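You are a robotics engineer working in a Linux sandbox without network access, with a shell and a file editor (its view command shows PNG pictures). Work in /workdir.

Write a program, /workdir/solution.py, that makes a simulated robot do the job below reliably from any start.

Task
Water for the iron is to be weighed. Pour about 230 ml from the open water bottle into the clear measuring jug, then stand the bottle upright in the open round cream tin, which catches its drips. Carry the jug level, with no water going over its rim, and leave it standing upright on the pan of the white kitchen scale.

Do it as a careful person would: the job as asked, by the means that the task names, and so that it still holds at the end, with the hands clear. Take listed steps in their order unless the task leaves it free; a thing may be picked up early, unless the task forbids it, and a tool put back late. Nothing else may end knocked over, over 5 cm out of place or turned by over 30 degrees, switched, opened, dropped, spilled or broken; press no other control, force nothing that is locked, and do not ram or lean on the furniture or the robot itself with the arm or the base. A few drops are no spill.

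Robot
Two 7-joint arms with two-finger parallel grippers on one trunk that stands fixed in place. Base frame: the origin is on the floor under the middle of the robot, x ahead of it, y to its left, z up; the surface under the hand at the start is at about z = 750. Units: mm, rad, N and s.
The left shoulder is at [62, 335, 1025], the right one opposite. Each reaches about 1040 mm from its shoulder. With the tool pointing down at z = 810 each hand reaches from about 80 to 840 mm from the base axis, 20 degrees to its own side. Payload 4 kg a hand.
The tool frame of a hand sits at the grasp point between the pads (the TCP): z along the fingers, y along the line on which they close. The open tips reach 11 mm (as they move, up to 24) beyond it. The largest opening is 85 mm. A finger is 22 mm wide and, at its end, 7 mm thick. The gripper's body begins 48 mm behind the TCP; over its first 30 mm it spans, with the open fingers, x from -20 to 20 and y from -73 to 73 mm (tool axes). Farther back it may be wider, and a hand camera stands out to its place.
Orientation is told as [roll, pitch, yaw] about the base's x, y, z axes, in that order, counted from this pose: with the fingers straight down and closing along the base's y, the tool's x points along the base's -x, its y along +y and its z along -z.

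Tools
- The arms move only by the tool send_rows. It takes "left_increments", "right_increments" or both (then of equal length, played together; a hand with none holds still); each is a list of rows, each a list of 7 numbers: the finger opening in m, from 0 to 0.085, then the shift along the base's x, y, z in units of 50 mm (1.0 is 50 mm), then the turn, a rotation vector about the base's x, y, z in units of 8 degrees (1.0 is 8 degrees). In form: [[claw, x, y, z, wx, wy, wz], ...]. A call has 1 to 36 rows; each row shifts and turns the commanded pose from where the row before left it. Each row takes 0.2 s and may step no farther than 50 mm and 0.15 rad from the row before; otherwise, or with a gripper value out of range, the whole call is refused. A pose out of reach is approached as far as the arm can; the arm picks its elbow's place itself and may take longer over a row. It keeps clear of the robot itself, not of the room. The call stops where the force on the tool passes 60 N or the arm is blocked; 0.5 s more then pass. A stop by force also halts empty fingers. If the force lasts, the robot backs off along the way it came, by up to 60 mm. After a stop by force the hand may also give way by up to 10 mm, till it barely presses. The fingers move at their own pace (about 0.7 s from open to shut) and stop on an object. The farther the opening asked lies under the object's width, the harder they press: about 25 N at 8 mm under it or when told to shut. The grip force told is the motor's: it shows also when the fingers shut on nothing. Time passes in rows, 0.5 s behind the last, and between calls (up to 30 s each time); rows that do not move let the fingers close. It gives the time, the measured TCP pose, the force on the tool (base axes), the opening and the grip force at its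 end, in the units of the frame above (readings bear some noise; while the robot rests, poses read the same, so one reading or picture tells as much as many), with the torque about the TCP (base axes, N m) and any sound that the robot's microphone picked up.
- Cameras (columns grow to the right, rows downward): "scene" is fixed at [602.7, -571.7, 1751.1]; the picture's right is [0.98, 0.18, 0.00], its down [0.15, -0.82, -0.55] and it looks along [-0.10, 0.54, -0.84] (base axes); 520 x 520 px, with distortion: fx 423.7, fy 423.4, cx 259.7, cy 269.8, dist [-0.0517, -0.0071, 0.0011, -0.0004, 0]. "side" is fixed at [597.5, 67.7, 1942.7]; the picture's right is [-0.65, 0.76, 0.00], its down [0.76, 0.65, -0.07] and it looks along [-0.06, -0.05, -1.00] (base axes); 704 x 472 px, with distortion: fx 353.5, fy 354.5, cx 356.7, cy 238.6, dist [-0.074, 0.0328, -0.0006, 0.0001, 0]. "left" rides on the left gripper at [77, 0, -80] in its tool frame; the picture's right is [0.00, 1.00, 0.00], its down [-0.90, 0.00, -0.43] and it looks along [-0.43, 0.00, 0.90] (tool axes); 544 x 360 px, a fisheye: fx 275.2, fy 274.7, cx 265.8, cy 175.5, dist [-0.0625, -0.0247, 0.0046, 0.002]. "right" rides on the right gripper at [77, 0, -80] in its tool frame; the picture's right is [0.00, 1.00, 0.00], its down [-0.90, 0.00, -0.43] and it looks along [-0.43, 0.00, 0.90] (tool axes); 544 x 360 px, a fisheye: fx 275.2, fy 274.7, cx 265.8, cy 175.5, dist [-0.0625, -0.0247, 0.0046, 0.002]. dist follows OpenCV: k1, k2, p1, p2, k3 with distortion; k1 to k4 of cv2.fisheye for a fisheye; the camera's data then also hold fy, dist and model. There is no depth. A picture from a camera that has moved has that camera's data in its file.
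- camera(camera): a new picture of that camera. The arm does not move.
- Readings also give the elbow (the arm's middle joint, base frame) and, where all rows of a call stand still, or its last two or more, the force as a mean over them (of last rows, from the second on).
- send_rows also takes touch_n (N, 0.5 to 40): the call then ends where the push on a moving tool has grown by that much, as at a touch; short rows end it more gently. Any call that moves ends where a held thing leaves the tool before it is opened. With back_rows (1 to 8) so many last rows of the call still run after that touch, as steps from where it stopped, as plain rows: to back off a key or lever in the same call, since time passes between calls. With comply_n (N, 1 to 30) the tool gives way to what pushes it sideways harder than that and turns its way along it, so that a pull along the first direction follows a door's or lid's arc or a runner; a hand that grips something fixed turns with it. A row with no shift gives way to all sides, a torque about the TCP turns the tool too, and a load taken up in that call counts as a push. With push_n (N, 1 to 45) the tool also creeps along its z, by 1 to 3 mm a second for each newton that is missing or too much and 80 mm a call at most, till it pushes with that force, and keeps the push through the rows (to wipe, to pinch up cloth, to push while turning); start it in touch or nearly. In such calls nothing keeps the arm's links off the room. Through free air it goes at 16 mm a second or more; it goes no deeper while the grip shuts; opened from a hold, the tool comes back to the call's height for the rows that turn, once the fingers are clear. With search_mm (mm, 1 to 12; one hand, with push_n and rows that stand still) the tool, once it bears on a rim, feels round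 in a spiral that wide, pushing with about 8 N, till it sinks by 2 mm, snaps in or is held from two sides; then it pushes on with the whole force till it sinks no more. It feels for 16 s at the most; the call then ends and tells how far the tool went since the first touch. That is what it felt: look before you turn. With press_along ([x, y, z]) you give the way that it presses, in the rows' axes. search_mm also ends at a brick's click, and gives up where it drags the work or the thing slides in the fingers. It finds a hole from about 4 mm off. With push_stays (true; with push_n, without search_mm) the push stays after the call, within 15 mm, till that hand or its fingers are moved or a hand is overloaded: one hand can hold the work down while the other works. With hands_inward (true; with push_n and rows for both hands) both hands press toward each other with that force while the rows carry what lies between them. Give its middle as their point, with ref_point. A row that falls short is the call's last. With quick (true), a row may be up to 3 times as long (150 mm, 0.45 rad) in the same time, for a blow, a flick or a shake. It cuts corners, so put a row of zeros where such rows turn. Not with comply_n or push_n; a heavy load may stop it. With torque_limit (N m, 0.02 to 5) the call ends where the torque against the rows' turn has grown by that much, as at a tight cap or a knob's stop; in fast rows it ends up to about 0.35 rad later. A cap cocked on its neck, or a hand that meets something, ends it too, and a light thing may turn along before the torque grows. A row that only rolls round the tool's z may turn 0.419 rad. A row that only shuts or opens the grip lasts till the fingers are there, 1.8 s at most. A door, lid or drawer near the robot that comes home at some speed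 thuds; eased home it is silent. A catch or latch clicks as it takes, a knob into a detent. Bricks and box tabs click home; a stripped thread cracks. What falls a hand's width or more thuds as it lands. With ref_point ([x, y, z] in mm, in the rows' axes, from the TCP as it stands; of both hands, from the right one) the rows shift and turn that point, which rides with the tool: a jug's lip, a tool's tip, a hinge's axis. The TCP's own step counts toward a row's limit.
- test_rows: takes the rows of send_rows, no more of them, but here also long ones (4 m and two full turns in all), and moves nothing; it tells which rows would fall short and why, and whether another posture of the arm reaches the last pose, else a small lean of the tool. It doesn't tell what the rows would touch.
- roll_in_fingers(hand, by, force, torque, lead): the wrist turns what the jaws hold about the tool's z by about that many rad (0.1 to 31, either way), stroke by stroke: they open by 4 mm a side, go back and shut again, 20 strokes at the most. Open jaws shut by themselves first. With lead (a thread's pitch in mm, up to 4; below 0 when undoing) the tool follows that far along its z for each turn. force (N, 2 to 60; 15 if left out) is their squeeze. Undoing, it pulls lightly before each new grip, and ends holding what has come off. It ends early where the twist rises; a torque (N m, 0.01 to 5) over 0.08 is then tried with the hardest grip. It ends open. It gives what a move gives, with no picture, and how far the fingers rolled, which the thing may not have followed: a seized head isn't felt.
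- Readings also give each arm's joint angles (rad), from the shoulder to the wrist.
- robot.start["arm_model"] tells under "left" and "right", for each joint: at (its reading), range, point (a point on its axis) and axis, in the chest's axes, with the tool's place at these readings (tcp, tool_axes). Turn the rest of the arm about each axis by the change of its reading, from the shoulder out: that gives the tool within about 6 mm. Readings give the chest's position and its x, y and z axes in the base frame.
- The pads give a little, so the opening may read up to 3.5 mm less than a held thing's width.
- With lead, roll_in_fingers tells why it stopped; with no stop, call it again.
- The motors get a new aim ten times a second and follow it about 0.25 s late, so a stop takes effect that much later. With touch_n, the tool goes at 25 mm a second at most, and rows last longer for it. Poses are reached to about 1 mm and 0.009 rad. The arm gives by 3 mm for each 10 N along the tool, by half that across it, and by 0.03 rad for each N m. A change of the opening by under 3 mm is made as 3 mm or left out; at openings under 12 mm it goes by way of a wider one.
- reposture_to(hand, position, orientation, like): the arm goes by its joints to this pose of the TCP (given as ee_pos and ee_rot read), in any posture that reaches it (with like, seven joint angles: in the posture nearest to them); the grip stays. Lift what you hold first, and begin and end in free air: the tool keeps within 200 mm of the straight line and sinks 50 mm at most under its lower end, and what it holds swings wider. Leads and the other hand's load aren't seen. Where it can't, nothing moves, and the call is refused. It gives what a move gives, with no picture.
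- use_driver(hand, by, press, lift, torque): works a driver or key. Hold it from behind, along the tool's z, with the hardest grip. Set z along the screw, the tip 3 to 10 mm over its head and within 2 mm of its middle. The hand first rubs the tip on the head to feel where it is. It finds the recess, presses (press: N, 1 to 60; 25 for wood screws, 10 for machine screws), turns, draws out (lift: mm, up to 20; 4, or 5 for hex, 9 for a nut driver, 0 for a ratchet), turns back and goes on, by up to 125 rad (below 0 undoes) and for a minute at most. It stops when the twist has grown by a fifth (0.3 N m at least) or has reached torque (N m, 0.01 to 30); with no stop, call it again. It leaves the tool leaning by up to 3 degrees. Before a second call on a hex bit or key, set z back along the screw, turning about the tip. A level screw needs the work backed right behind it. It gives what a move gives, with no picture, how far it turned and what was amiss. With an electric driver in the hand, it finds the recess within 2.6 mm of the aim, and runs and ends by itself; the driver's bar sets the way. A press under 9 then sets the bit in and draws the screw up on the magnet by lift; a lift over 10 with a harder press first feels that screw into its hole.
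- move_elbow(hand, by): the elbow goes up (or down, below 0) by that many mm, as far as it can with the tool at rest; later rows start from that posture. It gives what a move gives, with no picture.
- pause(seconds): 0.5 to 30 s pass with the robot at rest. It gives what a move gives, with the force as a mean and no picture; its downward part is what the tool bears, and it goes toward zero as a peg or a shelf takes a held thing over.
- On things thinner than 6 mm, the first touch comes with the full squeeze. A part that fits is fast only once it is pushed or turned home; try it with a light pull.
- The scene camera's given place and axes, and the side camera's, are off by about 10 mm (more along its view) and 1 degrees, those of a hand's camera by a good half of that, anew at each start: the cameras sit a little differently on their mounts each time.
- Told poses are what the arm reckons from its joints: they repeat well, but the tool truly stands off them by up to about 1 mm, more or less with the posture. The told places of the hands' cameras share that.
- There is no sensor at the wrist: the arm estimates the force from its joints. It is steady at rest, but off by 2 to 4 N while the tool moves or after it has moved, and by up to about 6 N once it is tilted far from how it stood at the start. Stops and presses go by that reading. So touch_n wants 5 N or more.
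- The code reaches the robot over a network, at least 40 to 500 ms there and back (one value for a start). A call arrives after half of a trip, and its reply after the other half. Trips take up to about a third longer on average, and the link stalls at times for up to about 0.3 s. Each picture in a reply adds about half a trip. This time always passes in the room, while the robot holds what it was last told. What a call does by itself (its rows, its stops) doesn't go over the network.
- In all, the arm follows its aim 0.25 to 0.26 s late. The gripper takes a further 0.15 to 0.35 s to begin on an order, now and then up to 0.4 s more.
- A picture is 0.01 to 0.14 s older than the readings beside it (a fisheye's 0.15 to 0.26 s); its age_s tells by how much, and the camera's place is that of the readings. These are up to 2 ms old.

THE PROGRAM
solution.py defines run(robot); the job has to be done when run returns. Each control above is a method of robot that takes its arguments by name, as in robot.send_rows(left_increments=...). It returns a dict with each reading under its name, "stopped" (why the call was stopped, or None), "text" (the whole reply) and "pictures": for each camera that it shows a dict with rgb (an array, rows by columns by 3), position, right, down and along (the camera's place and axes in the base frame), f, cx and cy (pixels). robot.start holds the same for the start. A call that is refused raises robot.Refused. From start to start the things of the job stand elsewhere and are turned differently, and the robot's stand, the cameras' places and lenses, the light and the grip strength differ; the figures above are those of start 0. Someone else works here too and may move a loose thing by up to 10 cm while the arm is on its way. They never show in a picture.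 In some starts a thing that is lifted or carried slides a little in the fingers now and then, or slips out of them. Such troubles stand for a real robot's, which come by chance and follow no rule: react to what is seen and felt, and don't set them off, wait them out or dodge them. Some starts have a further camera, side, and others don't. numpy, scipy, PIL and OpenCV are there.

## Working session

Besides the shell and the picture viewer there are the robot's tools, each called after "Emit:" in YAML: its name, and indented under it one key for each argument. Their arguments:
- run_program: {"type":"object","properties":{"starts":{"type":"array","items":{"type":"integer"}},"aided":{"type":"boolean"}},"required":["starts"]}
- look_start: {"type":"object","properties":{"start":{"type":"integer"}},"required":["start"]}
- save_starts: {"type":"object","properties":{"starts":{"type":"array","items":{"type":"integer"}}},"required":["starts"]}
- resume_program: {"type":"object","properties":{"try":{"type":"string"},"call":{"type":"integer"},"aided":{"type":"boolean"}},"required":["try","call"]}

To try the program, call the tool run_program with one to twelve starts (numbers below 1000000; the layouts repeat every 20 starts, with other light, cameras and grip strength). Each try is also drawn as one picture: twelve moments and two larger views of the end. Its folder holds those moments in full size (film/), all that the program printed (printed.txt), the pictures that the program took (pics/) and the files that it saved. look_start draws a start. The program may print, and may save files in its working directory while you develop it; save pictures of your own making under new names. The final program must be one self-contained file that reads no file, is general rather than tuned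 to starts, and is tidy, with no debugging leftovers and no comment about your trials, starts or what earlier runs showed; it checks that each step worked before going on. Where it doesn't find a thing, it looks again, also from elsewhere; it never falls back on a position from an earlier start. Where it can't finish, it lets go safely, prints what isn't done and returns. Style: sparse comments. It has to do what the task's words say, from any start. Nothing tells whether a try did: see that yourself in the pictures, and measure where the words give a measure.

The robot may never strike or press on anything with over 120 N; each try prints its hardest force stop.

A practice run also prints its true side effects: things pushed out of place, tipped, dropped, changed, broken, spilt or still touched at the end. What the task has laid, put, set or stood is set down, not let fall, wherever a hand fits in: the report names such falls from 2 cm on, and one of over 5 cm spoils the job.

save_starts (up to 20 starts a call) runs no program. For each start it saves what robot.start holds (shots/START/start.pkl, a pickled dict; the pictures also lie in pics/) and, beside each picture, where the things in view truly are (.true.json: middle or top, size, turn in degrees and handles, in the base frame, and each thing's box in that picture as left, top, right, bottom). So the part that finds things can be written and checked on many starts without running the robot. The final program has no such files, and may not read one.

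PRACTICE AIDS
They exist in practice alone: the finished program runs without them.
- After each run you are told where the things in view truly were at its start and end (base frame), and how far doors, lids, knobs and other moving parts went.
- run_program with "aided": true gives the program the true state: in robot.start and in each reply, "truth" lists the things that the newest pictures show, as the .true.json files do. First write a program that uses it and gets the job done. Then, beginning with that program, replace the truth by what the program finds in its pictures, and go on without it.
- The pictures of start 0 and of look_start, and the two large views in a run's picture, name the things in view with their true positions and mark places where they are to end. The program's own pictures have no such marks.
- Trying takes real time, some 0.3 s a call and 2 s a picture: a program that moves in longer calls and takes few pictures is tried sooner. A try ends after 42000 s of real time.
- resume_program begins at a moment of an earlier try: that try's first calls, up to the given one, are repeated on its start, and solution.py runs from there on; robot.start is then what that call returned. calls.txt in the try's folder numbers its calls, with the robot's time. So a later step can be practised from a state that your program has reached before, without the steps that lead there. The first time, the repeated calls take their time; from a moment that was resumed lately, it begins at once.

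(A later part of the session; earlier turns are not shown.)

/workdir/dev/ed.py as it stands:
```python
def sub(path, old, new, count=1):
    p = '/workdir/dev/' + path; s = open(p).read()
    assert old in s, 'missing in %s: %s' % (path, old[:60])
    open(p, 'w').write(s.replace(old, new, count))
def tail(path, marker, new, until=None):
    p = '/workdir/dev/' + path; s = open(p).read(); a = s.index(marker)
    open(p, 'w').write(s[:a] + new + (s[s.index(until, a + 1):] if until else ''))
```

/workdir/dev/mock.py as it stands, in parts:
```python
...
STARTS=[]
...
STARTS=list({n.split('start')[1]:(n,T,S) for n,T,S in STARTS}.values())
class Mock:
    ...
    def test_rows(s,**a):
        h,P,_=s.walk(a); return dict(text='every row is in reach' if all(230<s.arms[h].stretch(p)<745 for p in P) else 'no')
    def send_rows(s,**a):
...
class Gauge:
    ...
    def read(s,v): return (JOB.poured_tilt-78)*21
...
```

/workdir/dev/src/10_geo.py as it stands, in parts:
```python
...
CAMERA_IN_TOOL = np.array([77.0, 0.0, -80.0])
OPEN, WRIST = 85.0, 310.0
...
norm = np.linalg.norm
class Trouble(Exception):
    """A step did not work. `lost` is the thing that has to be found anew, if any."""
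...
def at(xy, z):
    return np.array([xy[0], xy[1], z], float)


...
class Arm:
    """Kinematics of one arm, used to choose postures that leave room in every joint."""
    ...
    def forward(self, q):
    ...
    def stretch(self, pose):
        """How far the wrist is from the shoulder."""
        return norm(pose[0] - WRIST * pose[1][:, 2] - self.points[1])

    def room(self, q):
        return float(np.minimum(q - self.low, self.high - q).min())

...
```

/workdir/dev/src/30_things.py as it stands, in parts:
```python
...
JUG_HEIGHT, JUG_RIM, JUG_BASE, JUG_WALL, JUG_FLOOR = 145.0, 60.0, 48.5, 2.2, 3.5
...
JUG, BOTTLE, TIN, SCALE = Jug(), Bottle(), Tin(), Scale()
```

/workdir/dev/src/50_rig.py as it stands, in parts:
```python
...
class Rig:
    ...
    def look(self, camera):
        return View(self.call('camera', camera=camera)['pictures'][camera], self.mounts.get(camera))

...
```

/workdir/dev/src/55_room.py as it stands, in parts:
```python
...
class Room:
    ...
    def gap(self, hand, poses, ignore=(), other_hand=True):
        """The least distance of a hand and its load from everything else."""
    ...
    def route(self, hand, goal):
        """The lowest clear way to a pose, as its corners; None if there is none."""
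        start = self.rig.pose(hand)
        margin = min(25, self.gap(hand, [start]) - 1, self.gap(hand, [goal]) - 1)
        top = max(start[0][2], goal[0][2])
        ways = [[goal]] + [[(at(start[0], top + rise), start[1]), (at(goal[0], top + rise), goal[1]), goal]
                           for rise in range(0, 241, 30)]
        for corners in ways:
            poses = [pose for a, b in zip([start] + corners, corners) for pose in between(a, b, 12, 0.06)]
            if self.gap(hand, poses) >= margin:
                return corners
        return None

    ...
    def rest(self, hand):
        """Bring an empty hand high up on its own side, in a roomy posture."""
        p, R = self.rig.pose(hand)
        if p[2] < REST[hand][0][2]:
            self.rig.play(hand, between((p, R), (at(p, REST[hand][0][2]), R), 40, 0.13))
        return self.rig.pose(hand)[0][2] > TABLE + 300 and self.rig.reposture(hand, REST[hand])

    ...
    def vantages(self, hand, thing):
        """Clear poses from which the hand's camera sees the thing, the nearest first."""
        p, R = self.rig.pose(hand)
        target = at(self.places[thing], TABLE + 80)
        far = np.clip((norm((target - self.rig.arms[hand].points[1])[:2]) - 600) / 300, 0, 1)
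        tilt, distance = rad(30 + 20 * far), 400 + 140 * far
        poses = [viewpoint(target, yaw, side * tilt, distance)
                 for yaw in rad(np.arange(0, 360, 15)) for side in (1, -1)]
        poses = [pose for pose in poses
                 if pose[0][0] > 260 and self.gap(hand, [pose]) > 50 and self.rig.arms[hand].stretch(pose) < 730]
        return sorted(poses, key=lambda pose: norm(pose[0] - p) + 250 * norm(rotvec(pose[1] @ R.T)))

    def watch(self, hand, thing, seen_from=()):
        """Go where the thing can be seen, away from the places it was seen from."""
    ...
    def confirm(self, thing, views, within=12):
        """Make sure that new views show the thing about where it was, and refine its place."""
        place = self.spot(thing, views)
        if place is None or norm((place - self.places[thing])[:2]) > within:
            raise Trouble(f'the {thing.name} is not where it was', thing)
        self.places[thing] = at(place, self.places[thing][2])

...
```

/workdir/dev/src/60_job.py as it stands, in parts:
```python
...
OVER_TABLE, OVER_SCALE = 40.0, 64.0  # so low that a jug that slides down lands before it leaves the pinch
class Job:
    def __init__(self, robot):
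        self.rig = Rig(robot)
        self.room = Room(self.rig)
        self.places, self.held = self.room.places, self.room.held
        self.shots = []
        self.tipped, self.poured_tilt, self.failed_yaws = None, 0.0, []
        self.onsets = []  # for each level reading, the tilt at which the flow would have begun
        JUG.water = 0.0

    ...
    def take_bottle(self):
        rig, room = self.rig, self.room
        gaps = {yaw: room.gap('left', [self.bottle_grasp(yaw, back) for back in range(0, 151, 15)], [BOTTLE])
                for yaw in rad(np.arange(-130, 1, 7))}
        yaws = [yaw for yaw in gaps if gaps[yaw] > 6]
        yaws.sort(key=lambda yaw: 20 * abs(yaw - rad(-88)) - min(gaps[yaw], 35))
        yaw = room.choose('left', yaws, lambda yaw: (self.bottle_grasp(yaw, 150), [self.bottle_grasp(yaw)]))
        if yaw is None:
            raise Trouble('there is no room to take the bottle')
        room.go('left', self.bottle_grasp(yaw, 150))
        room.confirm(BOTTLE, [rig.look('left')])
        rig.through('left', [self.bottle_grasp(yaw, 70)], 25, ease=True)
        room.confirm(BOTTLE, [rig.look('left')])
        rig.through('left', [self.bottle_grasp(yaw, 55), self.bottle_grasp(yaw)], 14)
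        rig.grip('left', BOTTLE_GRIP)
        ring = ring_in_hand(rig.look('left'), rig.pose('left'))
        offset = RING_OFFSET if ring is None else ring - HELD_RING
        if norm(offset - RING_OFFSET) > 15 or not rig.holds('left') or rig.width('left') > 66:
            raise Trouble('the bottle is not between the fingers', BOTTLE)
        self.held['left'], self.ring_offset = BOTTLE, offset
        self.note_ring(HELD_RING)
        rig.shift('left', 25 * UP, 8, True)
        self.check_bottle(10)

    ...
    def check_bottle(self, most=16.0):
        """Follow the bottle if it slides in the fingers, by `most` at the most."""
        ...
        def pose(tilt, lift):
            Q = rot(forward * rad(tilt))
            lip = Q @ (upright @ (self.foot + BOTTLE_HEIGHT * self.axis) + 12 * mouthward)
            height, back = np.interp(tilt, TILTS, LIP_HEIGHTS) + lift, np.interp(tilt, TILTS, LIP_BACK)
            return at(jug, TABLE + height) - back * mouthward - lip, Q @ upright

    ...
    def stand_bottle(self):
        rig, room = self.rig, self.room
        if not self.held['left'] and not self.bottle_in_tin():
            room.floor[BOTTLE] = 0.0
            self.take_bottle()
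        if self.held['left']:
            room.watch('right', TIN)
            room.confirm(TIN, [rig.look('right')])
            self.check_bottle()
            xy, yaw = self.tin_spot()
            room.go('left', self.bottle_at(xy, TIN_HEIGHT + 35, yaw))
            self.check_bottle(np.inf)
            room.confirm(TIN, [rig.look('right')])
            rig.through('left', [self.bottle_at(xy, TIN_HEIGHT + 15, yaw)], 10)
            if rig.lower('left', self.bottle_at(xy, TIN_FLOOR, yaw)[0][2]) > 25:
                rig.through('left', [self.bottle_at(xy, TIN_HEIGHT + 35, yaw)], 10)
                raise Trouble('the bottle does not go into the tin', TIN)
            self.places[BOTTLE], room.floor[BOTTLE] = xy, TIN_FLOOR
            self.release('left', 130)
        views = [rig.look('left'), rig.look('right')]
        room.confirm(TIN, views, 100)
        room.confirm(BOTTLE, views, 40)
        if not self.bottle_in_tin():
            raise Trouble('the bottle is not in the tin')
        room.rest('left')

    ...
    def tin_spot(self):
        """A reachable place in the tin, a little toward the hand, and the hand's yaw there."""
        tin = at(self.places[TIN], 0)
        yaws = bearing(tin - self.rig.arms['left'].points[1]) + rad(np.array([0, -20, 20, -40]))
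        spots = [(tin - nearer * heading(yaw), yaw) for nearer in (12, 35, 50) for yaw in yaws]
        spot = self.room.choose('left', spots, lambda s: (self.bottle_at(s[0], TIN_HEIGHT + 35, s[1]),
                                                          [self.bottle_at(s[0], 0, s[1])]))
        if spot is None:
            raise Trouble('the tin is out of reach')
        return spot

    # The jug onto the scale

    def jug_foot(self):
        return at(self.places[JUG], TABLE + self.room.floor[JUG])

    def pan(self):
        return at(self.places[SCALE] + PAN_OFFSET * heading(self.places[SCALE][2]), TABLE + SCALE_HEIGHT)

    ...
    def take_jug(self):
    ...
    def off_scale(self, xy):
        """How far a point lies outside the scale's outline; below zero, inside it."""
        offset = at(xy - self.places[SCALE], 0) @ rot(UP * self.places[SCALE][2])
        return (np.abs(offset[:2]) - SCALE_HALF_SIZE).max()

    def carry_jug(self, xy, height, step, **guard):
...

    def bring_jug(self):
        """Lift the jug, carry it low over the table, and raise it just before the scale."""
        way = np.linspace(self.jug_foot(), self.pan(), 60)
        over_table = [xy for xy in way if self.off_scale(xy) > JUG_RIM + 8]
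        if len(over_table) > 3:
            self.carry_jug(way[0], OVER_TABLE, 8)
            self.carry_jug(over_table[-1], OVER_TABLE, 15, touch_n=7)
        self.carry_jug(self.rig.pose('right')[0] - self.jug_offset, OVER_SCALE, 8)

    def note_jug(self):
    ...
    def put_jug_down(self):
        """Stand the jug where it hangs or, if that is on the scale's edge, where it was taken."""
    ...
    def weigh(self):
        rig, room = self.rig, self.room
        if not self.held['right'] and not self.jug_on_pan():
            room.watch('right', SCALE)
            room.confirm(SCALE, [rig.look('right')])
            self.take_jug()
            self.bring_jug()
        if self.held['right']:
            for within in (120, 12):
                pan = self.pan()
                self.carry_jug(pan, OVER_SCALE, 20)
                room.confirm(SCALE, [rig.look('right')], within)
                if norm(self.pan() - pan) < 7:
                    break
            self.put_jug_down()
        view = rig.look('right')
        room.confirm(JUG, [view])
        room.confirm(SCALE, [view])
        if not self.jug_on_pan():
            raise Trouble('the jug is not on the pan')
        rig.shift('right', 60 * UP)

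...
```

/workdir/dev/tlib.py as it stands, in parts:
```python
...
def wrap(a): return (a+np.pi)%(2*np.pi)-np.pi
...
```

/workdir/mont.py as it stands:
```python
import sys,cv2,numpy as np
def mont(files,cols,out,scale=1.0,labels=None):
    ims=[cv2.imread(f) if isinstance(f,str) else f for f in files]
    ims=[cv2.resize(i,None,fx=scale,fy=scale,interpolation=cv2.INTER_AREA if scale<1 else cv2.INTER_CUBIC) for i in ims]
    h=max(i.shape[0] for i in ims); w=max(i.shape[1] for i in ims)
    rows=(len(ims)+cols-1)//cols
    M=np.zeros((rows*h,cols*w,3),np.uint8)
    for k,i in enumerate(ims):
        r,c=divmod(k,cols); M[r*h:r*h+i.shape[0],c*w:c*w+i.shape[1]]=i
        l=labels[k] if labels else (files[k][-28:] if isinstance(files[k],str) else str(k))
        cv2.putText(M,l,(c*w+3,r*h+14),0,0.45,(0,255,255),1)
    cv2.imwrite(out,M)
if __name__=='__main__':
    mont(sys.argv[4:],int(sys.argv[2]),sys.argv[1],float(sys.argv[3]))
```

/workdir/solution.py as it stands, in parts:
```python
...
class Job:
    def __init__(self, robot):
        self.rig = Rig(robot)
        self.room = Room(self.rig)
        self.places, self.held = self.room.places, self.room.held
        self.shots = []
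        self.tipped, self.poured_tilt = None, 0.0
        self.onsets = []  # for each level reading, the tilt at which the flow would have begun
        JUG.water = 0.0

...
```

```bash
cd /workdir/dev; cat src/10_geo.py; sed -n 1,229p src/30_things.py
```

```text
"""Pour 230 ml from the bottle into the jug, stand the bottle in the tin, put the jug on the scale.

The left hand handles the bottle. The right hand watches the water level, then carries the jug.
Lengths are in mm, in the base frame.
"""
import copy

import cv2
import numpy as np
from scipy.optimize import least_squares
from scipy.spatial.transform import Rotation

TARGET_ML = 230.0
TABLE = 750.0
UP = np.array([0.0, 0.0, 1.0])
POINT_DOWN = np.diag([-1.0, 1.0, -1.0])
CAMERA_IN_TOOL = np.array([77.0, 0.0, -80.0])
OPEN, WRIST = 85.0, 310.0
rad = np.radians
norm = np.linalg.norm


class Trouble(Exception):
    """A step did not work. `lost` is the thing that has to be found anew, if any."""

    def __init__(self, words, lost=None):
        super().__init__(words)
        self.lost = lost


# Geometry

def rot(v):
    return cv2.Rodrigues(np.asarray(v, float))[0]


def rotvec(R):
    return Rotation.from_matrix(R).as_rotvec()


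def heading(a):
    return np.stack([np.cos(a), np.sin(a), np.zeros_like(a, dtype=float)], -1)


def bearing(v):
    return float(np.arctan2(v[1], v[0]))


def at(xy, z):
    return np.array([xy[0], xy[1], z], float)


def downward(yaw, lean=0.0):
    """Fingers down, then leant toward `yaw`; the camera looks toward `yaw`."""
    return rot(UP * yaw) @ rot([0, -lean, 0]) @ POINT_DOWN


def sideways(yaw, dip):
    """Fingers toward `yaw` and `dip` under the level, with the camera on top."""
    return downward(yaw + np.pi, dip - np.pi / 2)


def viewpoint(target, yaw, tilt, distance):
    """The tool pose whose camera sees `target` clear of the fingers, `tilt` off the vertical."""
    R = downward(yaw, tilt - rad(17))
    sight = heading(yaw) * np.sin(tilt) - UP * np.cos(tilt)
    return np.asarray(target, float) - distance * sight - R @ CAMERA_IN_TOOL, R


def between(a, b, step, turn, ease=False):
    """Poses from a (left out) to b, at most `step` mm and `turn` rad apart."""
    shift, spin = b[0] - a[0], rotvec(b[1] @ a[1].T)
    n = max(1, int(np.ceil(max(norm(shift) / step, norm(spin) / turn) * (1.6 if ease else 1))))
    u = np.arange(1, n + 1) / n
    if ease:
        u = (1 - np.cos(np.pi * u)) / 2
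    return [(a[0] + shift * k, rot(spin * k) @ a[1]) for k in u]


class Arm:
    """Kinematics of one arm, used to choose postures that leave room in every joint."""

    def __init__(self, start, hand):
        model = start['arm_model'][hand]
        chest, axes = np.array(start['chest position']), np.array(start['chest axes'])
        self.rest = np.array(model['at'])
        self.low, self.high = np.array(model['range']).T
        self.points = np.array(model['point']) @ axes + chest
        self.axes = np.array(model['axis']) @ axes
        self.tcp = np.array(model['tcp']) @ axes + chest
        self.tool = (np.array(model['tool_axes']) @ axes).T

    def forward(self, q):
        R, t, points, axes = np.eye(3), np.zeros(3), [], []
        for point, axis, angle in zip(self.points, self.axes, q - self.rest):
            points.append(R @ point + t)
            axes.append(R @ axis)
            turn = rot(axis * angle)
            t, R = t + R @ (point - turn @ point), R @ turn
        return R @ self.tcp + t, R @ self.tool, np.array(points), np.array(axes)

    def solve(self, pose, q, steps=40):
        """Joint angles for a pose, starting from q; None if they aren't found."""
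        middle, half = (self.low + self.high) / 2, (self.high - self.low) / 2
        for i in range(steps):
            p, R, points, axes = self.forward(q)
            error = np.r_[(pose[0] - p) / 300, rotvec(pose[1] @ R.T)]
            settling = i < steps / 2
            if not settling and norm(error) < 3e-3:
                return q
            J = np.vstack([np.cross(axes, p - points).T / 300, axes.T])
            inverse = J.T @ np.linalg.inv(J @ J.T + 1e-3 * np.eye(6))
            dq = inverse @ error
            if settling:
                dq -= 0.15 * (np.eye(7) - inverse @ J) @ ((q - middle) / half) ** 5
            q = np.clip(q + dq * min(1, 0.3 / max(np.abs(dq).max(), 1e-9)), self.low + 0.05, self.high - 0.05)
        return None

    def stretch(self, pose):
        """How far the wrist is from the shoulder."""
        return norm(pose[0] - WRIST * pose[1][:, 2] - self.points[1])

    def room(self, q):
        return float(np.minimum(q - self.low, self.high - q).min())

    def posture(self, pose, now):
        """A roomy posture for a pose, with the elbow up and the wrist not flipped."""
        swing = -bearing(pose[0] - WRIST * pose[1][:, 2] - self.points[1])
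        found = []
        for twist in (-1.0, 0.0, 1.0):
            for roll in (-2.0, 0.0, 2.0):
                q = self.solve(pose, np.array([swing, 0.7, 0.0, 1.5, twist, 0.9, roll]))
                if q is not None and abs(q[4]) < 2.0:
                    elbow = self.forward(q)[2][3, 2]
                    found.append((min(self.room(q), 0.6) + elbow / 600 - 0.02 * np.abs(q - now).sum(), q))
        return max(found, key=lambda f: f[0])[1] if found else None


# The things: their shapes, and finding them in pictures

JUG_HEIGHT, JUG_RIM, JUG_BASE, JUG_WALL, JUG_FLOOR = 145.0, 60.0, 48.5, 2.2, 3.5
TIN_HEIGHT, TIN_RADIUS, TIN_FLOOR = 85.0, 98.0, 4.0
BOTTLE_HEIGHT, BOTTLE_RADIUS, RING_HEIGHT, RING_RADIUS = 213.0, 32.0, 200.0, 15.4
SCALE_HEIGHT, SCALE_HALF_SIZE = 18.0, (110.0, 85.0)
PAN_OFFSET, BUTTON = 18.0, np.array([-86.0, -55.0, 19.0])
WORKSPACE = (190, 1130, -380, 420)


def jug_radius(height):
    return JUG_BASE + (JUG_RIM - JUG_BASE) * height / JUG_HEIGHT


def arc(radius, z, n, start=0.0, end=2 * np.pi, centre=(0, 0)):
    """A curve is an array of rows [point, tangent]."""
    a = start + (np.arange(n) + 0.5) / n * (end - start)
    return np.hstack([radius * heading(a) + at(centre, z), heading(a + np.pi / 2)])


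def line(a, b, n):
    a, b = np.array(a, float), np.array(b, float)
    u = (np.arange(n)[:, None] + 0.5) / n
    return np.hstack([a + (b - a) * u, np.tile((b - a) / norm(b - a), (n, 1))])


def mirrored(*curves):
    half = np.vstack(curves)
    return np.vstack([half, half * [1, -1, 1, 1, -1, 1]])


def placed(curve, places):
    """A curve put on the table at each of the places [x, y, yaw]."""
    c, s = np.cos(places[:, 2:]), np.sin(places[:, 2:])
    x, y, z, u, v, w = curve.T
    points = np.stack([places[:, :1] + c * x - s * y, places[:, 1:2] + s * x + c * y, TABLE + z + 0 * c], -1)
    return points, np.stack([c * u - s * v, s * u + c * v, w + 0 * c], -1)


def flanks(view, places, heights, radii):
    """The two outlines of an upright cone as the camera sees them."""
    toward = view.place[:2] - places[:, :2]
    slope = (radii[-1] - radii[0]) / (heights[-1] - heights[0])
    at_camera = radii[0] + slope * (view.place[2] - TABLE - heights[0])
    spread = np.arccos(np.clip(at_camera / norm(toward, axis=1), -1, 1))
    angles = np.arctan2(toward[:, 1], toward[:, 0])[:, None] + spread[:, None] * [-1, 1]
    outward = np.repeat(heading(angles), len(heights), 1)
    points = (places * [1, 1, 0])[:, None] + outward * np.tile(radii, 2)[:, None] \
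        + UP * (TABLE + np.tile(heights, 2))[:, None]
    return points, UP + slope * outward


def peaks(score, count, apart):
    top = (score == cv2.dilate(score, np.ones((2 * apart + 1,) * 2))) & (score > 0)
    return sorted(map(tuple, np.argwhere(top)), key=lambda i: -score[i])[:count]


def climb(score, x, steps):
    """The nearest top of a function that rates many rows at once."""
    x, steps = np.array(x, float), np.array(steps, float)
    free = np.flatnonzero(steps)
    pattern = np.zeros((3 ** len(free), len(x)))
    pattern[:, free] = np.stack(np.meshgrid(*[[0, -1, 1]] * len(free)), -1).reshape(-1, len(free))
    for scale in (1, 0.5, 0.25, 0.1):
        for _ in range(8):
            best = score(x + pattern * steps * scale).argmax()
            if best == 0:
                break
            x = x + pattern[best] * steps * scale
    return x


class Thing:
    """Something that stands on the table at a place [x, y, yaw]."""
    name, enough, turns = '', 0.0, False
    posts = ()  # upright cylinders that enclose it: (offset along the yaw, radius, height)

    def curves(self, view, places, rough):
        raise NotImplementedError

    def rate(self, view, places, rough):
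        points, tangents = (np.concatenate(part, 1) for part in zip(*self.curves(view, places, rough)))
        return view.support(points, tangents, view.blur_for(places) if rough else 0.7).mean(1)

    def score(self, views, places, rough=False):
        return sum(self.rate(view, places, rough) for view in views)

    def guesses(self, views, box):
        cells = grid(box, 4.0, 0)
        score = np.array([self.score(views, row, True) for row in cells])
        return [cells[i] for i in peaks(score, 5, 3)]

    def refine(self, views, place):
        steps = np.array([2.0, 2.0, 0.03 * self.turns])
        place = climb(lambda x: self.score(views, x, True), place, steps)
        return climb(lambda x: self.score(views, x), place, steps / 2)

    def shown(self, view, place):
        points = np.concatenate([part[0] for part in self.curves(view, place[None], False)], 1)
        return float(view.sample(view.clear, points).mean())

    def quality(self, views, place):
        """The evidence for the thing at this place, over the part of it that is in sight."""
        return float(self.score(views, place[None])[0]) / max(sum(self.shown(v, place) for v in views), 0.6)

    def find(self, views, near=None, reach=140):
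        box = WORKSPACE if near is None else (near[0] - reach, near[0] + reach, near[1] - reach, near[1] + reach)
        guesses = self.guesses(views, box) + ([] if near is None else [near])
        found = [self.refine(views, guess) for guess in guesses]
        if not found:
            return None
        best = max(found, key=lambda place: self.score(views, place[None])[0])
        likely = len(views) > 2 or near is not None and norm((best - near)[:2]) < 9
        return best if self.quality(views, best) >= self.enough * (0.7 if likely else 1) else None


class Tin(Thing):
    name, enough = 'tin', 0.6
    posts = ((0, TIN_RADIUS, TIN_HEIGHT),)
    rim = arc(TIN_RADIUS - 0.7, TIN_HEIGHT, 72)
    foot = arc(TIN_RADIUS - 1.5, 2.0, 36)

    def curves(self, view, places, rough):
        return [placed(self.rim[::2 if rough else 1], places), placed(self.foot[::2 if rough else 1], places),
                flanks(view, places, np.linspace(10, 75, 4), np.full(4, TIN_RADIUS - 0.7))]


class Jug(Thing):
    """The place is that of the jug's axis, and the yaw points to its handle."""
    name, enough, turns = 'jug', 0.45, True
    posts = ((0, JUG_RIM, JUG_HEIGHT), (-28, 42, JUG_HEIGHT), (70, 14, 138), (91, 14, 138))
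    rim = arc(JUG_RIM - 1, JUG_HEIGHT, 36)
    outline = mirrored(arc(JUG_RIM - 1, JUG_HEIGHT, 26, 0, rad(143)), line((-47.5, 35.5, 145), (-67, 8, 144), 8),
                       line((62, 10, 135), (98, 10, 133), 5), line((98, 10, 125), (96, 10, 35), 6),
                       line((103, -9, 122), (103, 0, 122), 1))
    water = 0.0

    def curves(self, view, places, rough):
        heights = np.linspace(12, 135, 5 if rough else 12)
        sides = flanks(view, places, heights, jug_radius(heights) - 0.8)
        level = JUG_FLOOR + self.water / 7.3 if self.water > 60 else 2.0
        bottom = arc(jug_radius(level) - (JUG_WALL if self.water > 60 else 1), level, 24 if rough else 32)
        return [placed(self.rim if rough else self.outline, places), placed(bottom, places), sides]

    def refine(self, views, place):
        place = climb(lambda x: self.score(views, x, True), place, [2, 2, 0])
        turned = np.array([[place[0], place[1], yaw] for yaw in rad(np.arange(0, 360, 2.0))])
        return climb(lambda x: self.score(views, x), turned[self.score(views, turned).argmax()], [1, 1, 0.02])


class Scale(Thing):
    """The yaw points away from the display."""
    name, enough, turns = 'scale', 0.7, True
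    posts = ((-45, 108, SCALE_HEIGHT + 3), (45, 108, SCALE_HEIGHT + 3))
    outline = mirrored(line((-92, 85, 17), (92, 85, 17), 14), line((110, 0, 17), (110, 67, 17), 5),
                       line((-110, 0, 17), (-110, 67, 17), 5), arc(18, 17, 2, 0, np.pi / 2, (92, 67)),
                       arc(18, 17, 2, np.pi / 2, np.pi, (-92, 67)), line((-97, 0, 18), (-97, 29, 18), 4),
                       line((-75, 0, 18), (-75, 29, 18), 4), line((-97, 29, 18), (-75, 29, 18), 3))
    outline = np.vstack([outline, arc(8.5, 20, 12, centre=BUTTON)])

    def curves(self, view, places, rough):
        return [placed(self.outline, places)]

    def guesses(self, views, box):
        cells = grid(np.add(box, [-100, 100, -100, 100]), 2.5, TABLE + BUTTON[2])
        dark = 0
        for view in views:
            grey = view.sample(view.log.mean(2), cells)
            around = cv2.morphologyEx(grey, cv2.MORPH_CLOSE, cv2.getStructuringElement(cv2.MORPH_ELLIPSE, (11, 11)))
            dark = dark + cv2.GaussianBlur(around - grey, (0, 0), 2) * view.sample(view.clear, cells)
        yaws = rad(np.arange(0, 360, 1.5))
        found = []
        for i in peaks(dark, 80, 3):
            places = cells[i] - BUTTON[0] * heading(yaws) - BUTTON[1] * heading(yaws + np.pi / 2)
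            places[:, 2] = yaws
            score = self.score(views, places, True)
            found.append((score.max(), places[score.argmax()]))
        return [place for _, place in sorted(found, key=lambda f: -f[0])[:4]]


def yellowness(view, blur):
    key = ('yellow', blur)
    if key not in view.fields:
        r, g, b = np.moveaxis(view.log, 2, 0)
        yellow = np.clip((g - b - np.maximum(g - r, 0) - 0.5 * np.maximum(r - g - 0.25, 0) - 0.15) / 0.6, 0, 1)
        view.fields[key] = cv2.GaussianBlur(yellow, (0, 0), blur)
    return view.fields[key]


def ring_contrast(view, centres, axis, blur):
    """How much yellower the neck ring is than its surroundings, were it at these centres."""
    sight = view.place - centres
    front = sight - np.outer(sight @ axis, axis)
    distance = norm(front, axis=1)
    front /= distance[:, None]
    edge = np.arccos(np.minimum(RING_RADIUS / distance, 0.3))[:, None]
    gap = np.clip(norm(sight, axis=1) * 1.6 * blur / view.focal[0], 0.6, 4.0)[:, None]

    def yellow(angles, radius, rise):
        angles = angles[..., None]
        outward = np.cos(angles) * front[:, None] + np.sin(angles) * np.cross(axis, front)[:, None]
        points = centres[:, None] + outward * radius[..., None] + axis * rise[..., None]
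        return view.sample(yellowness(view, blur), points).mean(1)

    inside, wall = np.minimum(gap, 2.5), np.full_like(gap, RING_RADIUS)
    near, ends = edge * np.linspace(-0.9, 0.9, 13), edge * [-1, 1]
    lower = yellow(near, wall, inside - 2.5) - yellow(near, wall + 0.5 * gap, -gap - 2.5)
    sides = yellow(ends, wall - np.minimum(gap, 1.2), 0 * gap) - yellow(ends, wall + gap, 0 * gap)
    return 0.65 * lower + 0.35 * sides


class Bottle(Thing):
    name, enough = 'bottle', 0.36
    posts = ((0, BOTTLE_RADIUS, 150), (0, 24, 180), (0, 17, BOTTLE_HEIGHT))

    def curves(self, view, places, rough):
        shoulder = np.linspace(140, 185, 4)
        return [flanks(view, places, np.linspace(20, 115, 6), np.full(6, BOTTLE_RADIUS - 0.7)),
                flanks(view, places, shoulder, np.interp(shoulder, [140, 185], [28.5, 14.5])),
                placed(arc(RING_RADIUS, RING_HEIGHT, 8), places)]

    def rate(self, view, places, rough):
        centres = places * [1, 1, 0] + UP * (TABLE + RING_HEIGHT)
        blur = view.blur_for(places) if rough else 0.7
        return ring_contrast(view, centres, UP, blur) + 0.5 * super().rate(view, places, rough)


JUG, BOTTLE, TIN, SCALE = Jug(), Bottle(), Tin(), Scale()
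```

```bash
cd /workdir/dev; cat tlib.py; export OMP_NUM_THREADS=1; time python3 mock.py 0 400
```

```text
import glob,pickle,time,sys,os
sys.path.insert(0,'/workdir')
for f in sorted(glob.glob('/workdir/dev/src/*.py')): exec(compile(open(f).read(),f,'exec'))
from mont import mont
np.set_printoptions(precision=1,suppress=True,linewidth=180)
def wrap(a): return (a+np.pi)%(2*np.pi)-np.pi
def truth(L,upto=None):
    T={}
    for l in L[:upto]:
        for t in l['r'].get('truth',[]): T[t['name']]={**T.get(t['name'],{}),**t}
    o={}
    if 'measuring jug' in T:
        t=T['measuring jug']; y=rad(t['yaw']); o['jug']=np.r_[(np.array(t['centre'])-16.5*heading(y))[:2],y]
    if 'water bottle' in T: o['bottle']=np.r_[T['water bottle']['centre'][:2],0.]
    if 'button tin' in T: o['tin']=np.r_[T['button tin']['top'][:2],0.]
    if 'kitchen scale' in T: o['scale']=np.r_[T['kitchen scale']['centre'][:2],rad(T['kitchen scale']['yaw']+90)]
    return o
def err(p,t):
    return 'None' if p is None else '[%5.1f %5.1f %4.0f]'%(p[0]-t[0],p[1]-t[1],np.degrees(wrap(p[2]-t[2])))
def draw(v,items,scale=2):
    im=cv2.resize(v.rgb[:,:,::-1],None,fx=scale,fy=scale,interpolation=cv2.INTER_CUBIC)
    for th,p,c in items:
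        if p is None: continue
        P=np.concatenate([q[0] for q in th.curves(v,np.array(p)[None],False)],1)[0] if isinstance(th,Thing) else th
        for u in v.project(P): cv2.circle(im,tuple(np.int32((u+.5)*scale*4-2)),4,c,-1,cv2.LINE_AA,2)
    return im
18 Counter({('ok',): 384, ('FAIL pour', 'there is no room to take the bottle'): 12, ('FAIL stand_bottle', 'the tin is out of reach'): 4})
28 FAIL pour there is no room to take the bottle {'jug': [447, 114, 18], 'bottle': [584, 63, 0], 'tin': [939, 119, 0], 'scale': [368, -259, 0]}
30 FAIL pour there is no room to take the bottle {'jug': [452, 110, 175], 'bottle': [576, 74, 0], 'tin': [873, 123, 0], 'scale': [310, -219, 0]}
35 FAIL pour there is no room to take the bottle {'jug': [462, 54, 175], 'bottle': [575, 72, 0], 'tin': [874, 122, 0], 'scale': [309, -223, 0]}
100 FAIL pour there is no room to take the bottle {'jug': [321, 124, 158], 'bottle': [433, 108, 0], 'tin': [910, 82, 0], 'scale': [309, -218, 0]}
164 FAIL pour there is no room to take the bottle {'jug': [447, 115, -16], 'bottle': [587, 63, 0], 'tin': [940, 115, 0], 'scale': [365, -243, 0]}
172 FAIL stand_bottle the tin is out of reach {'jug': [251, 192, 171], 'bottle': [552, 197, 0], 'tin': [1013, 297, 0], 'scale': [310, -18, 0]}
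188 FAIL pour there is no room to take the bottle {'jug': [437, 82, -127], 'bottle': [548, 39, 0], 'tin': [973, 129, 0], 'scale': [362, -170, 0]}
201 FAIL stand_bottle the tin is out of reach {'jug': [516, 100, 32], 'bottle': [751, 44, 0], 'tin': [972, 148, 0], 'scale': [410, -172, 0]}
250 FAIL pour there is no room to take the bottle {'jug': [460, 182, 8], 'bottle': [546, 39, 0], 'tin': [972, 132, 0], 'scale': [360, -170, 0]}
266 FAIL pour there is no room to take the bottle {'jug': [441, 117, 121], 'bottle': [544, 40, 0], 'tin': [976, 133, 0], 'scale': [361, -171, 0]}
289 FAIL pour there is no room to take the bottle {'jug': [444, 113, -38], 'bottle': [587, 62, 0], 'tin': [941, 120, 0], 'scale': [354, -143, 0]}
306 FAIL pour there is no room to take the bottle {'jug': [413, 189, 179], 'bottle': [540, 184, 0], 'tin': [981, 209, 0], 'scale': [409, -121, 0]}
311 FAIL stand_bottle the tin is out of reach {'jug': [292, 189, 65], 'bottle': [553, 195, 0], 'tin': [1014, 298, 0], 'scale': [309, -18, 0]}
349 FAIL stand_bottle the tin is out of reach {'jug': [330, 240, 65], 'bottle': [551, 196, 0], 'tin': [1069, 236, 0], 'scale': [309, -21, 0]}
357 FAIL pour there is no room to take the bottle {'jug': [478, 143, -75], 'bottle': [586, 63, 0], 'tin': [940, 119, 0], 'scale': [361, -170, 0]}
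366 FAIL pour there is no room to take the bottle {'jug': [508, 120, 94], 'bottle': [626, 122, 0], 'tin': [918, 148, 0], 'scale': [361, -171, 0]}
real	1m0.600s
user	1m58.243s
sys	0m0.593s
```

```bash
cd /workdir/dev; cat src/40_gauge.py; python3 - <<'E'
exec(open('mock.py').read().split("if __name__")[0])
for n,T,S in STARTS: print(n,{k:np.round([*v[:2],np.degrees(wrap(v[2]))]).astype(int).tolist() for k,v in T.items()})
a=Arm(STARTS[0][2],'left'); print(np.round(a.points), a.low,a.high)
best=0
rng=np.random.default_rng(0)
for e in np.linspace(a.low[3],a.high[3],40):
    q=a.rest.copy(); q[3]=e; q[5]=0.5; p,R,P,_=a.forward(q); print(round(e,2),round(a.stretch((p,R))),end='; ')
E
```

```text
# The bottle in the hand, and the water in the jug

DIP, GRASP_HEIGHT, BOTTLE_GRIP = rad(22), 111.0, 50.5
HELD_AXIS = sideways(0, DIP).T @ UP
HELD_RING = (RING_HEIGHT - GRASP_HEIGHT) * HELD_AXIS
RING_OFFSET = np.array([0.0, 0.0, 9.0])  # the pads' middle lies beyond the TCP


def ring_in_hand(view, pose):
    """The held bottle's neck ring in tool axes; None if it isn't wholly seen."""
    p, R = pose
    frame = np.array([HELD_AXIS, [0, 1, 0], np.cross(HELD_AXIS, [0, 1, 0])])
    offsets = np.stack(np.meshgrid(np.arange(-36, 10, 2), np.arange(-10, 11, 2), np.arange(-20, 25, 2)), -1)

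    def contrast(rings, blur):
        return ring_contrast(view, p + rings @ R.T, R @ HELD_AXIS, blur)

    rings = HELD_RING + offsets.reshape(-1, 3) @ frame
    ring = climb(lambda x: contrast(x, 4.5), rings[contrast(rings, 4.5).argmax()], [1, 1, 1])
    ring = climb(lambda x: contrast(x, 1.8), ring, [0.5, 0.5, 0.5])
    return ring if contrast(ring[None], 1.8)[0] > 0.3 and view.project(p + R @ ring)[1] > 5 else None


class Gauge:
    """Reads the water in the jug from a low view: its wall is unrolled, and the level is a line across it."""
    heights = np.arange(-8, 75, 0.5)

    def __init__(self, view, place, is_empty):
        self.place = climb(lambda x: self.outline(view, x), place, [1, 1, 0])
        if norm(self.place - place) > 12:
            raise Trouble('the jug has been moved', JUG)
        toward = bearing(view.place - at(self.place, 0))
        angles = toward + rad(np.r_[np.linspace(-54, 54, 48), np.linspace(114, 246, 48)])
        radii = jug_radius(self.heights) - JUG_WALL
        self.wall = at(self.place, TABLE) + radii[:, None, None] * heading(angles) + self.heights[:, None, None] * UP
        self.check(view, True)
        self.dark = 0
        self.empty = view.sample(view.log, self.wall) if is_empty else 0

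    @staticmethod
    def outline(view, places, blur=1.0):
        toward = view.place - places
        facing = np.c_[places[:, :2], np.arctan2(toward[:, 1], toward[:, 0])]
        heights = np.linspace(10, 110, 12)
        parts = [placed(arc(JUG_BASE - 1, 2.0, 16, -1.2, 1.2), facing),
                 flanks(view, places, heights, jug_radius(heights) - 0.8)]
        return view.support(*(np.concatenate(part, 1) for part in zip(*parts)), blur).mean(1)

    def check(self, view, thoroughly=False):
        """Make sure that the jug's outline is still there and, if thoroughly, not plainer somewhere else."""
        least = 0.3
        if thoroughly:
            cells = grid(np.repeat(self.place[:2], 2) + [-110, 110, -110, 110], 2.5, 0)
            rough = np.array([self.outline(view, row, 1.8) for row in cells])
            rivals = [climb(lambda x: self.outline(view, x), cells[i], [1, 1, 0]) for i in peaks(rough, 3, 3)]
            least = max(least, 0.8 * self.outline(view, np.array([self.place, *rivals])).max())
        if self.outline(view, self.place[None])[0] < least:
            raise Trouble('the jug is not under the bottle', JUG)

    def steps(self, view):
        """How the blue and the brightness change going up the wall, on its near and its far side."""
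        change = view.sample(view.log, self.wall) - self.empty
        kernel = np.array([-1, -2, -3, -3, -2, 0, 2, 3, 3, 2, 1])[:, None] / 11
        blue, bright = (np.tanh(cv2.blur(cv2.filter2D(a, -1, kernel), (5, 1)) / size)
                        for a, size in ((change[..., 2] - change[..., 0], 0.04), (change.mean(2), 0.08)))
        return np.split(blue, 2, 1) + np.split(bright, 2, 1)

    def top(self, profile, around):
        """The middle of a profile's peak near a height."""
        close = np.abs(self.heights - around) <= 4
        weights = np.maximum(profile[close] - 0.6 * profile[close].max(), 1e-9)
        return np.average(self.heights[close], weights=weights)

    def read(self, view):
        """The water in ml; None while no level is plain to see."""
        self.check(view)
        near_blue, far_blue, near_bright, far_bright = self.steps(view)
        near, far = near_blue.mean(1), 0.5 * (np.abs(far_bright) - far_blue).mean(1)
        self.dark = self.dark - near_bright.mean(1)
        floor = self.top(self.dark, self.heights[np.where(self.heights < 9, self.dark, -np.inf).argmax()])
        both = np.where(self.heights > floor + 4, near + far, -np.inf)
        if both.max() < 0.6:
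            return None
        level = self.heights[both.argmax()]
        depth = (self.top(near, level) + self.top(far, level)) / 2 - floor
        return np.pi * (jug_radius(JUG_FLOOR + depth / 2) - JUG_WALL) ** 2 * depth / 1000
012_start0 {'jug': [438, 109, 94], 'bottle': [627, 121, 0], 'tin': [920, 148, 0], 'scale': [360, -170, 0]}
012_start2 {'jug': [407, 77, 175], 'bottle': [577, 72, 0], 'tin': [873, 121, 0], 'scale': [310, -220, 0]}
012_start4 {'jug': [321, 123, 158], 'bottle': [502, 124, 0], 'tin': [912, 82, 0], 'scale': [310, -220, 0]}
012_start5 {'jug': [296, 197, 6], 'bottle': [751, 213, 0], 'tin': [970, 159, 0], 'scale': [310, -120, 0]}
014_start6 {'jug': [323, 162, 19], 'bottle': [597, 62, 0], 'tin': [969, 133, 0], 'scale': [360, -170, 0]}
012_start7 {'jug': [339, 83, -83], 'bottle': [549, 146, 0], 'tin': [961, 106, 0], 'scale': [310, -220, 0]}
013_start10 {'jug': [333, 240, 65], 'bottle': [551, 196, 0], 'tin': [1013, 297, 0], 'scale': [310, -20, 0]}
013_start11 {'jug': [394, 148, -127], 'bottle': [547, 38, 0], 'tin': [974, 132, 0], 'scale': [360, -170, 0]}
013_start12 {'jug': [384, 179, -28], 'bottle': [627, 125, 0], 'tin': [838, 169, 0], 'scale': [310, -120, 0]}
013_start8 {'jug': [390, 57, -168], 'bottle': [644, 55, 0], 'tin': [878, 134, 0], 'scale': [360, -170, 0]}
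013_start9 {'jug': [268, 96, 21], 'bottle': [516, 217, 0], 'tin': [971, 132, 0], 'scale': [310, -170, 0]}
014_start13 {'jug': [446, 114, -75], 'bottle': [586, 62, 0], 'tin': [940, 118, 0], 'scale': [360, -170, 0]}
014_start14 {'jug': [394, 94, 96], 'bottle': [541, 142, 0], 'tin': [846, 105, 0], 'scale': [310, -220, 0]}
014_start15 {'jug': [314, 10, 12], 'bottle': [583, 162, 0], 'tin': [891, 85, 0], 'scale': [360, -220, 0]}
014_start16 {'jug': [383, 156, 179], 'bottle': [538, 184, 0], 'tin': [981, 209, 0], 'scale': [410, -120, 0]}
014_start17 {'jug': [404, 171, -63], 'bottle': [577, 89, 0], 'tin': [957, 131, 0], 'scale': [310, -170, 0]}
014_start18 {'jug': [409, 156, 120], 'bottle': [649, 169, 0], 'tin': [970, 177, 0], 'scale': [360, -120, 0]}
014_start19 {'jug': [514, 122, -136], 'bottle': [752, 42, 0], 'tin': [972, 149, 0], 'scale': [410, -170, 0]}
[[  60.  330.  896.]
 [  62.  335. 1025.]
 [  75.  335. 1235.]
 [  82.  325. 1445.]
 [ 252.  214. 1491.]
 [ 341.  161. 1515.]
 [ 340.  160. 1347.]] [-3.1 -2.2 -3.1  0.  -3.1 -2.  -3.1] [3.1 2.2 3.1 2.5 3.1 2.  3.1]
0.03 735; 0.1 734; 0.16 732; 0.23 730; 0.29 727; 0.35 723; 0.42 719; 0.48 714; 0.55 708; 0.61 701; 0.67 694; 0.74 686; 0.8 678; 0.87 668; 0.93 658; 0.99 648; 1.06 636; 1.12 624; 1.19 612; 1.25 599; 1.31 585; 1.38 571; 1.44 556; 1.51 541; 1.57 525; 1.63 509; 1.7 492; 1.76 474; 1.83 457; 1.89 439; 1.95 420; 2.02 401; 2.08 382; 2.15 363; 2.21 343; 2.27 323; 2.34 303; 2.4 283; 2.47 263; 2.53 243; 
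```

```bash
cd /workdir/dev; cat > e30.py <<'E'
exec(open('ed.py').read())
J='src/60_job.py'; R='src/55_room.py'
sub(J,"""        if yaw is None:
            raise Trouble('there is no room to take the bottle')
""","""        if yaw is None:
            raise Trouble('there is no room to take the bottle', JUG if self.move_jug_aside() else BOTTLE)
""")
sub(J,"""    def bring_jug(self):
        \"\"\"Lift the jug, carry it low over the table, and raise it just before the scale.\"\"\"
        way = np.linspace(self.jug_foot(), self.pan(), 60)
        over_table = [xy for xy in way if self.off_scale(xy) > JUG_RIM + 8]
        if len(over_table) > 3:
            self.carry_jug(way[0], OVER_TABLE, 8)
            self.carry_jug(over_table[-1], OVER_TABLE, 15, touch_n=7)
        self.carry_jug(self.rig.pose('right')[0] - self.jug_offset, OVER_SCALE, 8)
""","""    def way_over_table(self):
        \"\"\"The jug's way toward the pan, up to just before the scale.\"\"\"
        return [xy for xy in np.linspace(self.jug_foot(), self.pan(), 60) if self.off_scale(xy) > JUG_RIM + 8]

    def carry_jug_low(self, way):
        if len(way) > 3:
            self.carry_jug(way[0], OVER_TABLE, 8)
            self.carry_jug(way[-1], OVER_TABLE, 15, touch_n=7)

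    def move_jug_aside(self):
        \"\"\"If the jug crowds the bottle, stand it a little nearer to the scale.\"\"\"
        way = [xy for xy in self.way_over_table() if norm(xy - self.jug_foot()) < 80]
        if len(way) <= 3 or norm((self.places[JUG] - self.places[BOTTLE])[:2]) > 200:
            return False
        self.take_jug()
        self.carry_jug_low(way)
        self.put_jug_down()
        return True
""")
sub(J,"""            self.bring_jug()
""","""            self.carry_jug_low(self.way_over_table())
            self.carry_jug(rig.pose('right')[0] - self.jug_offset, OVER_SCALE, 8)
""")
sub(J,"""            room.watch('right', TIN)
            room.confirm(TIN, [rig.look('right')])
            self.check_bottle()
            xy, yaw = self.tin_spot()
""","""            room.watch('right', TIN, self.failed_lookouts)
            room.confirm(TIN, [rig.look('right')])
            self.check_bottle()
            xy, yaw = self.tin_spot()
""")
sub(J,"""        if spot is None:
            raise Trouble('the tin is out of reach')
""","""        if spot is None:
            p, R = self.rig.pose('right')
            self.failed_lookouts.append(p + R @ CAMERA_IN_TOOL)
            raise Trouble('there is no way to the tin')
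""")
sub(J,"""        self.tipped, self.poured_tilt, self.failed_yaws = None, 0.0, []
""","""        self.tipped, self.poured_tilt = None, 0.0
        self.failed_yaws, self.failed_lookouts = [], []
""")
sub(R,"""        ways = [[goal]] + [[(at(start[0], top + rise), start[1]), (at(goal[0], top + rise), goal[1]), goal]
                           for rise in range(0, 241, 30)]
        for corners in ways:
""","""        ways = [[(at(start[0] + slant * (goal[0] - start[0]), top + rise), start[1]),
                 (at(goal[0], top + rise), goal[1]), goal] for slant in (0, 0.3) for rise in range(0, 241, 30)]
        ways.sort(key=lambda corners: self.rig.arms[hand].stretch(corners[0]) > ARM_LENGTH)
        for corners in [[goal]] + ways:
""")
sub(R,"""                 if pose[0][0] > 260 and self.gap(hand, [pose]) > 50 and self.rig.arms[hand].stretch(pose) < 730]""",
"""                 if pose[0][0] > 260 and self.gap(hand, [pose]) > 50 and self.rig.arms[hand].stretch(pose) < ARM_LENGTH]""")
sub('src/10_geo.py',"OPEN, WRIST = 85.0, 310.0\n","OPEN, WRIST, ARM_LENGTH = 85.0, 310.0, 730.0\n")
sub('mock.py',"230<s.arms[h].stretch(p)<745","245<s.arms[h].stretch(p)<733")
E
python3 e30.py; export OMP_NUM_THREADS=1; time python3 mock.py 0 800
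```

```text
18 Counter({('ok',): 769, ('ok', 'there is no room to take the bottle'): 23, ('ok', 'there is no way to the tin'): 7, ('FAIL pour', 'there is no room to take the bottle'): 1})
500 FAIL pour there is no room to take the bottle {'jug': [444, 112, 168], 'bottle': [532, -10, 0], 'tin': [938, 119, 0], 'scale': [360, -171, 0]}
real	2m1.848s
user	3m57.580s
sys	0m0.249s
```

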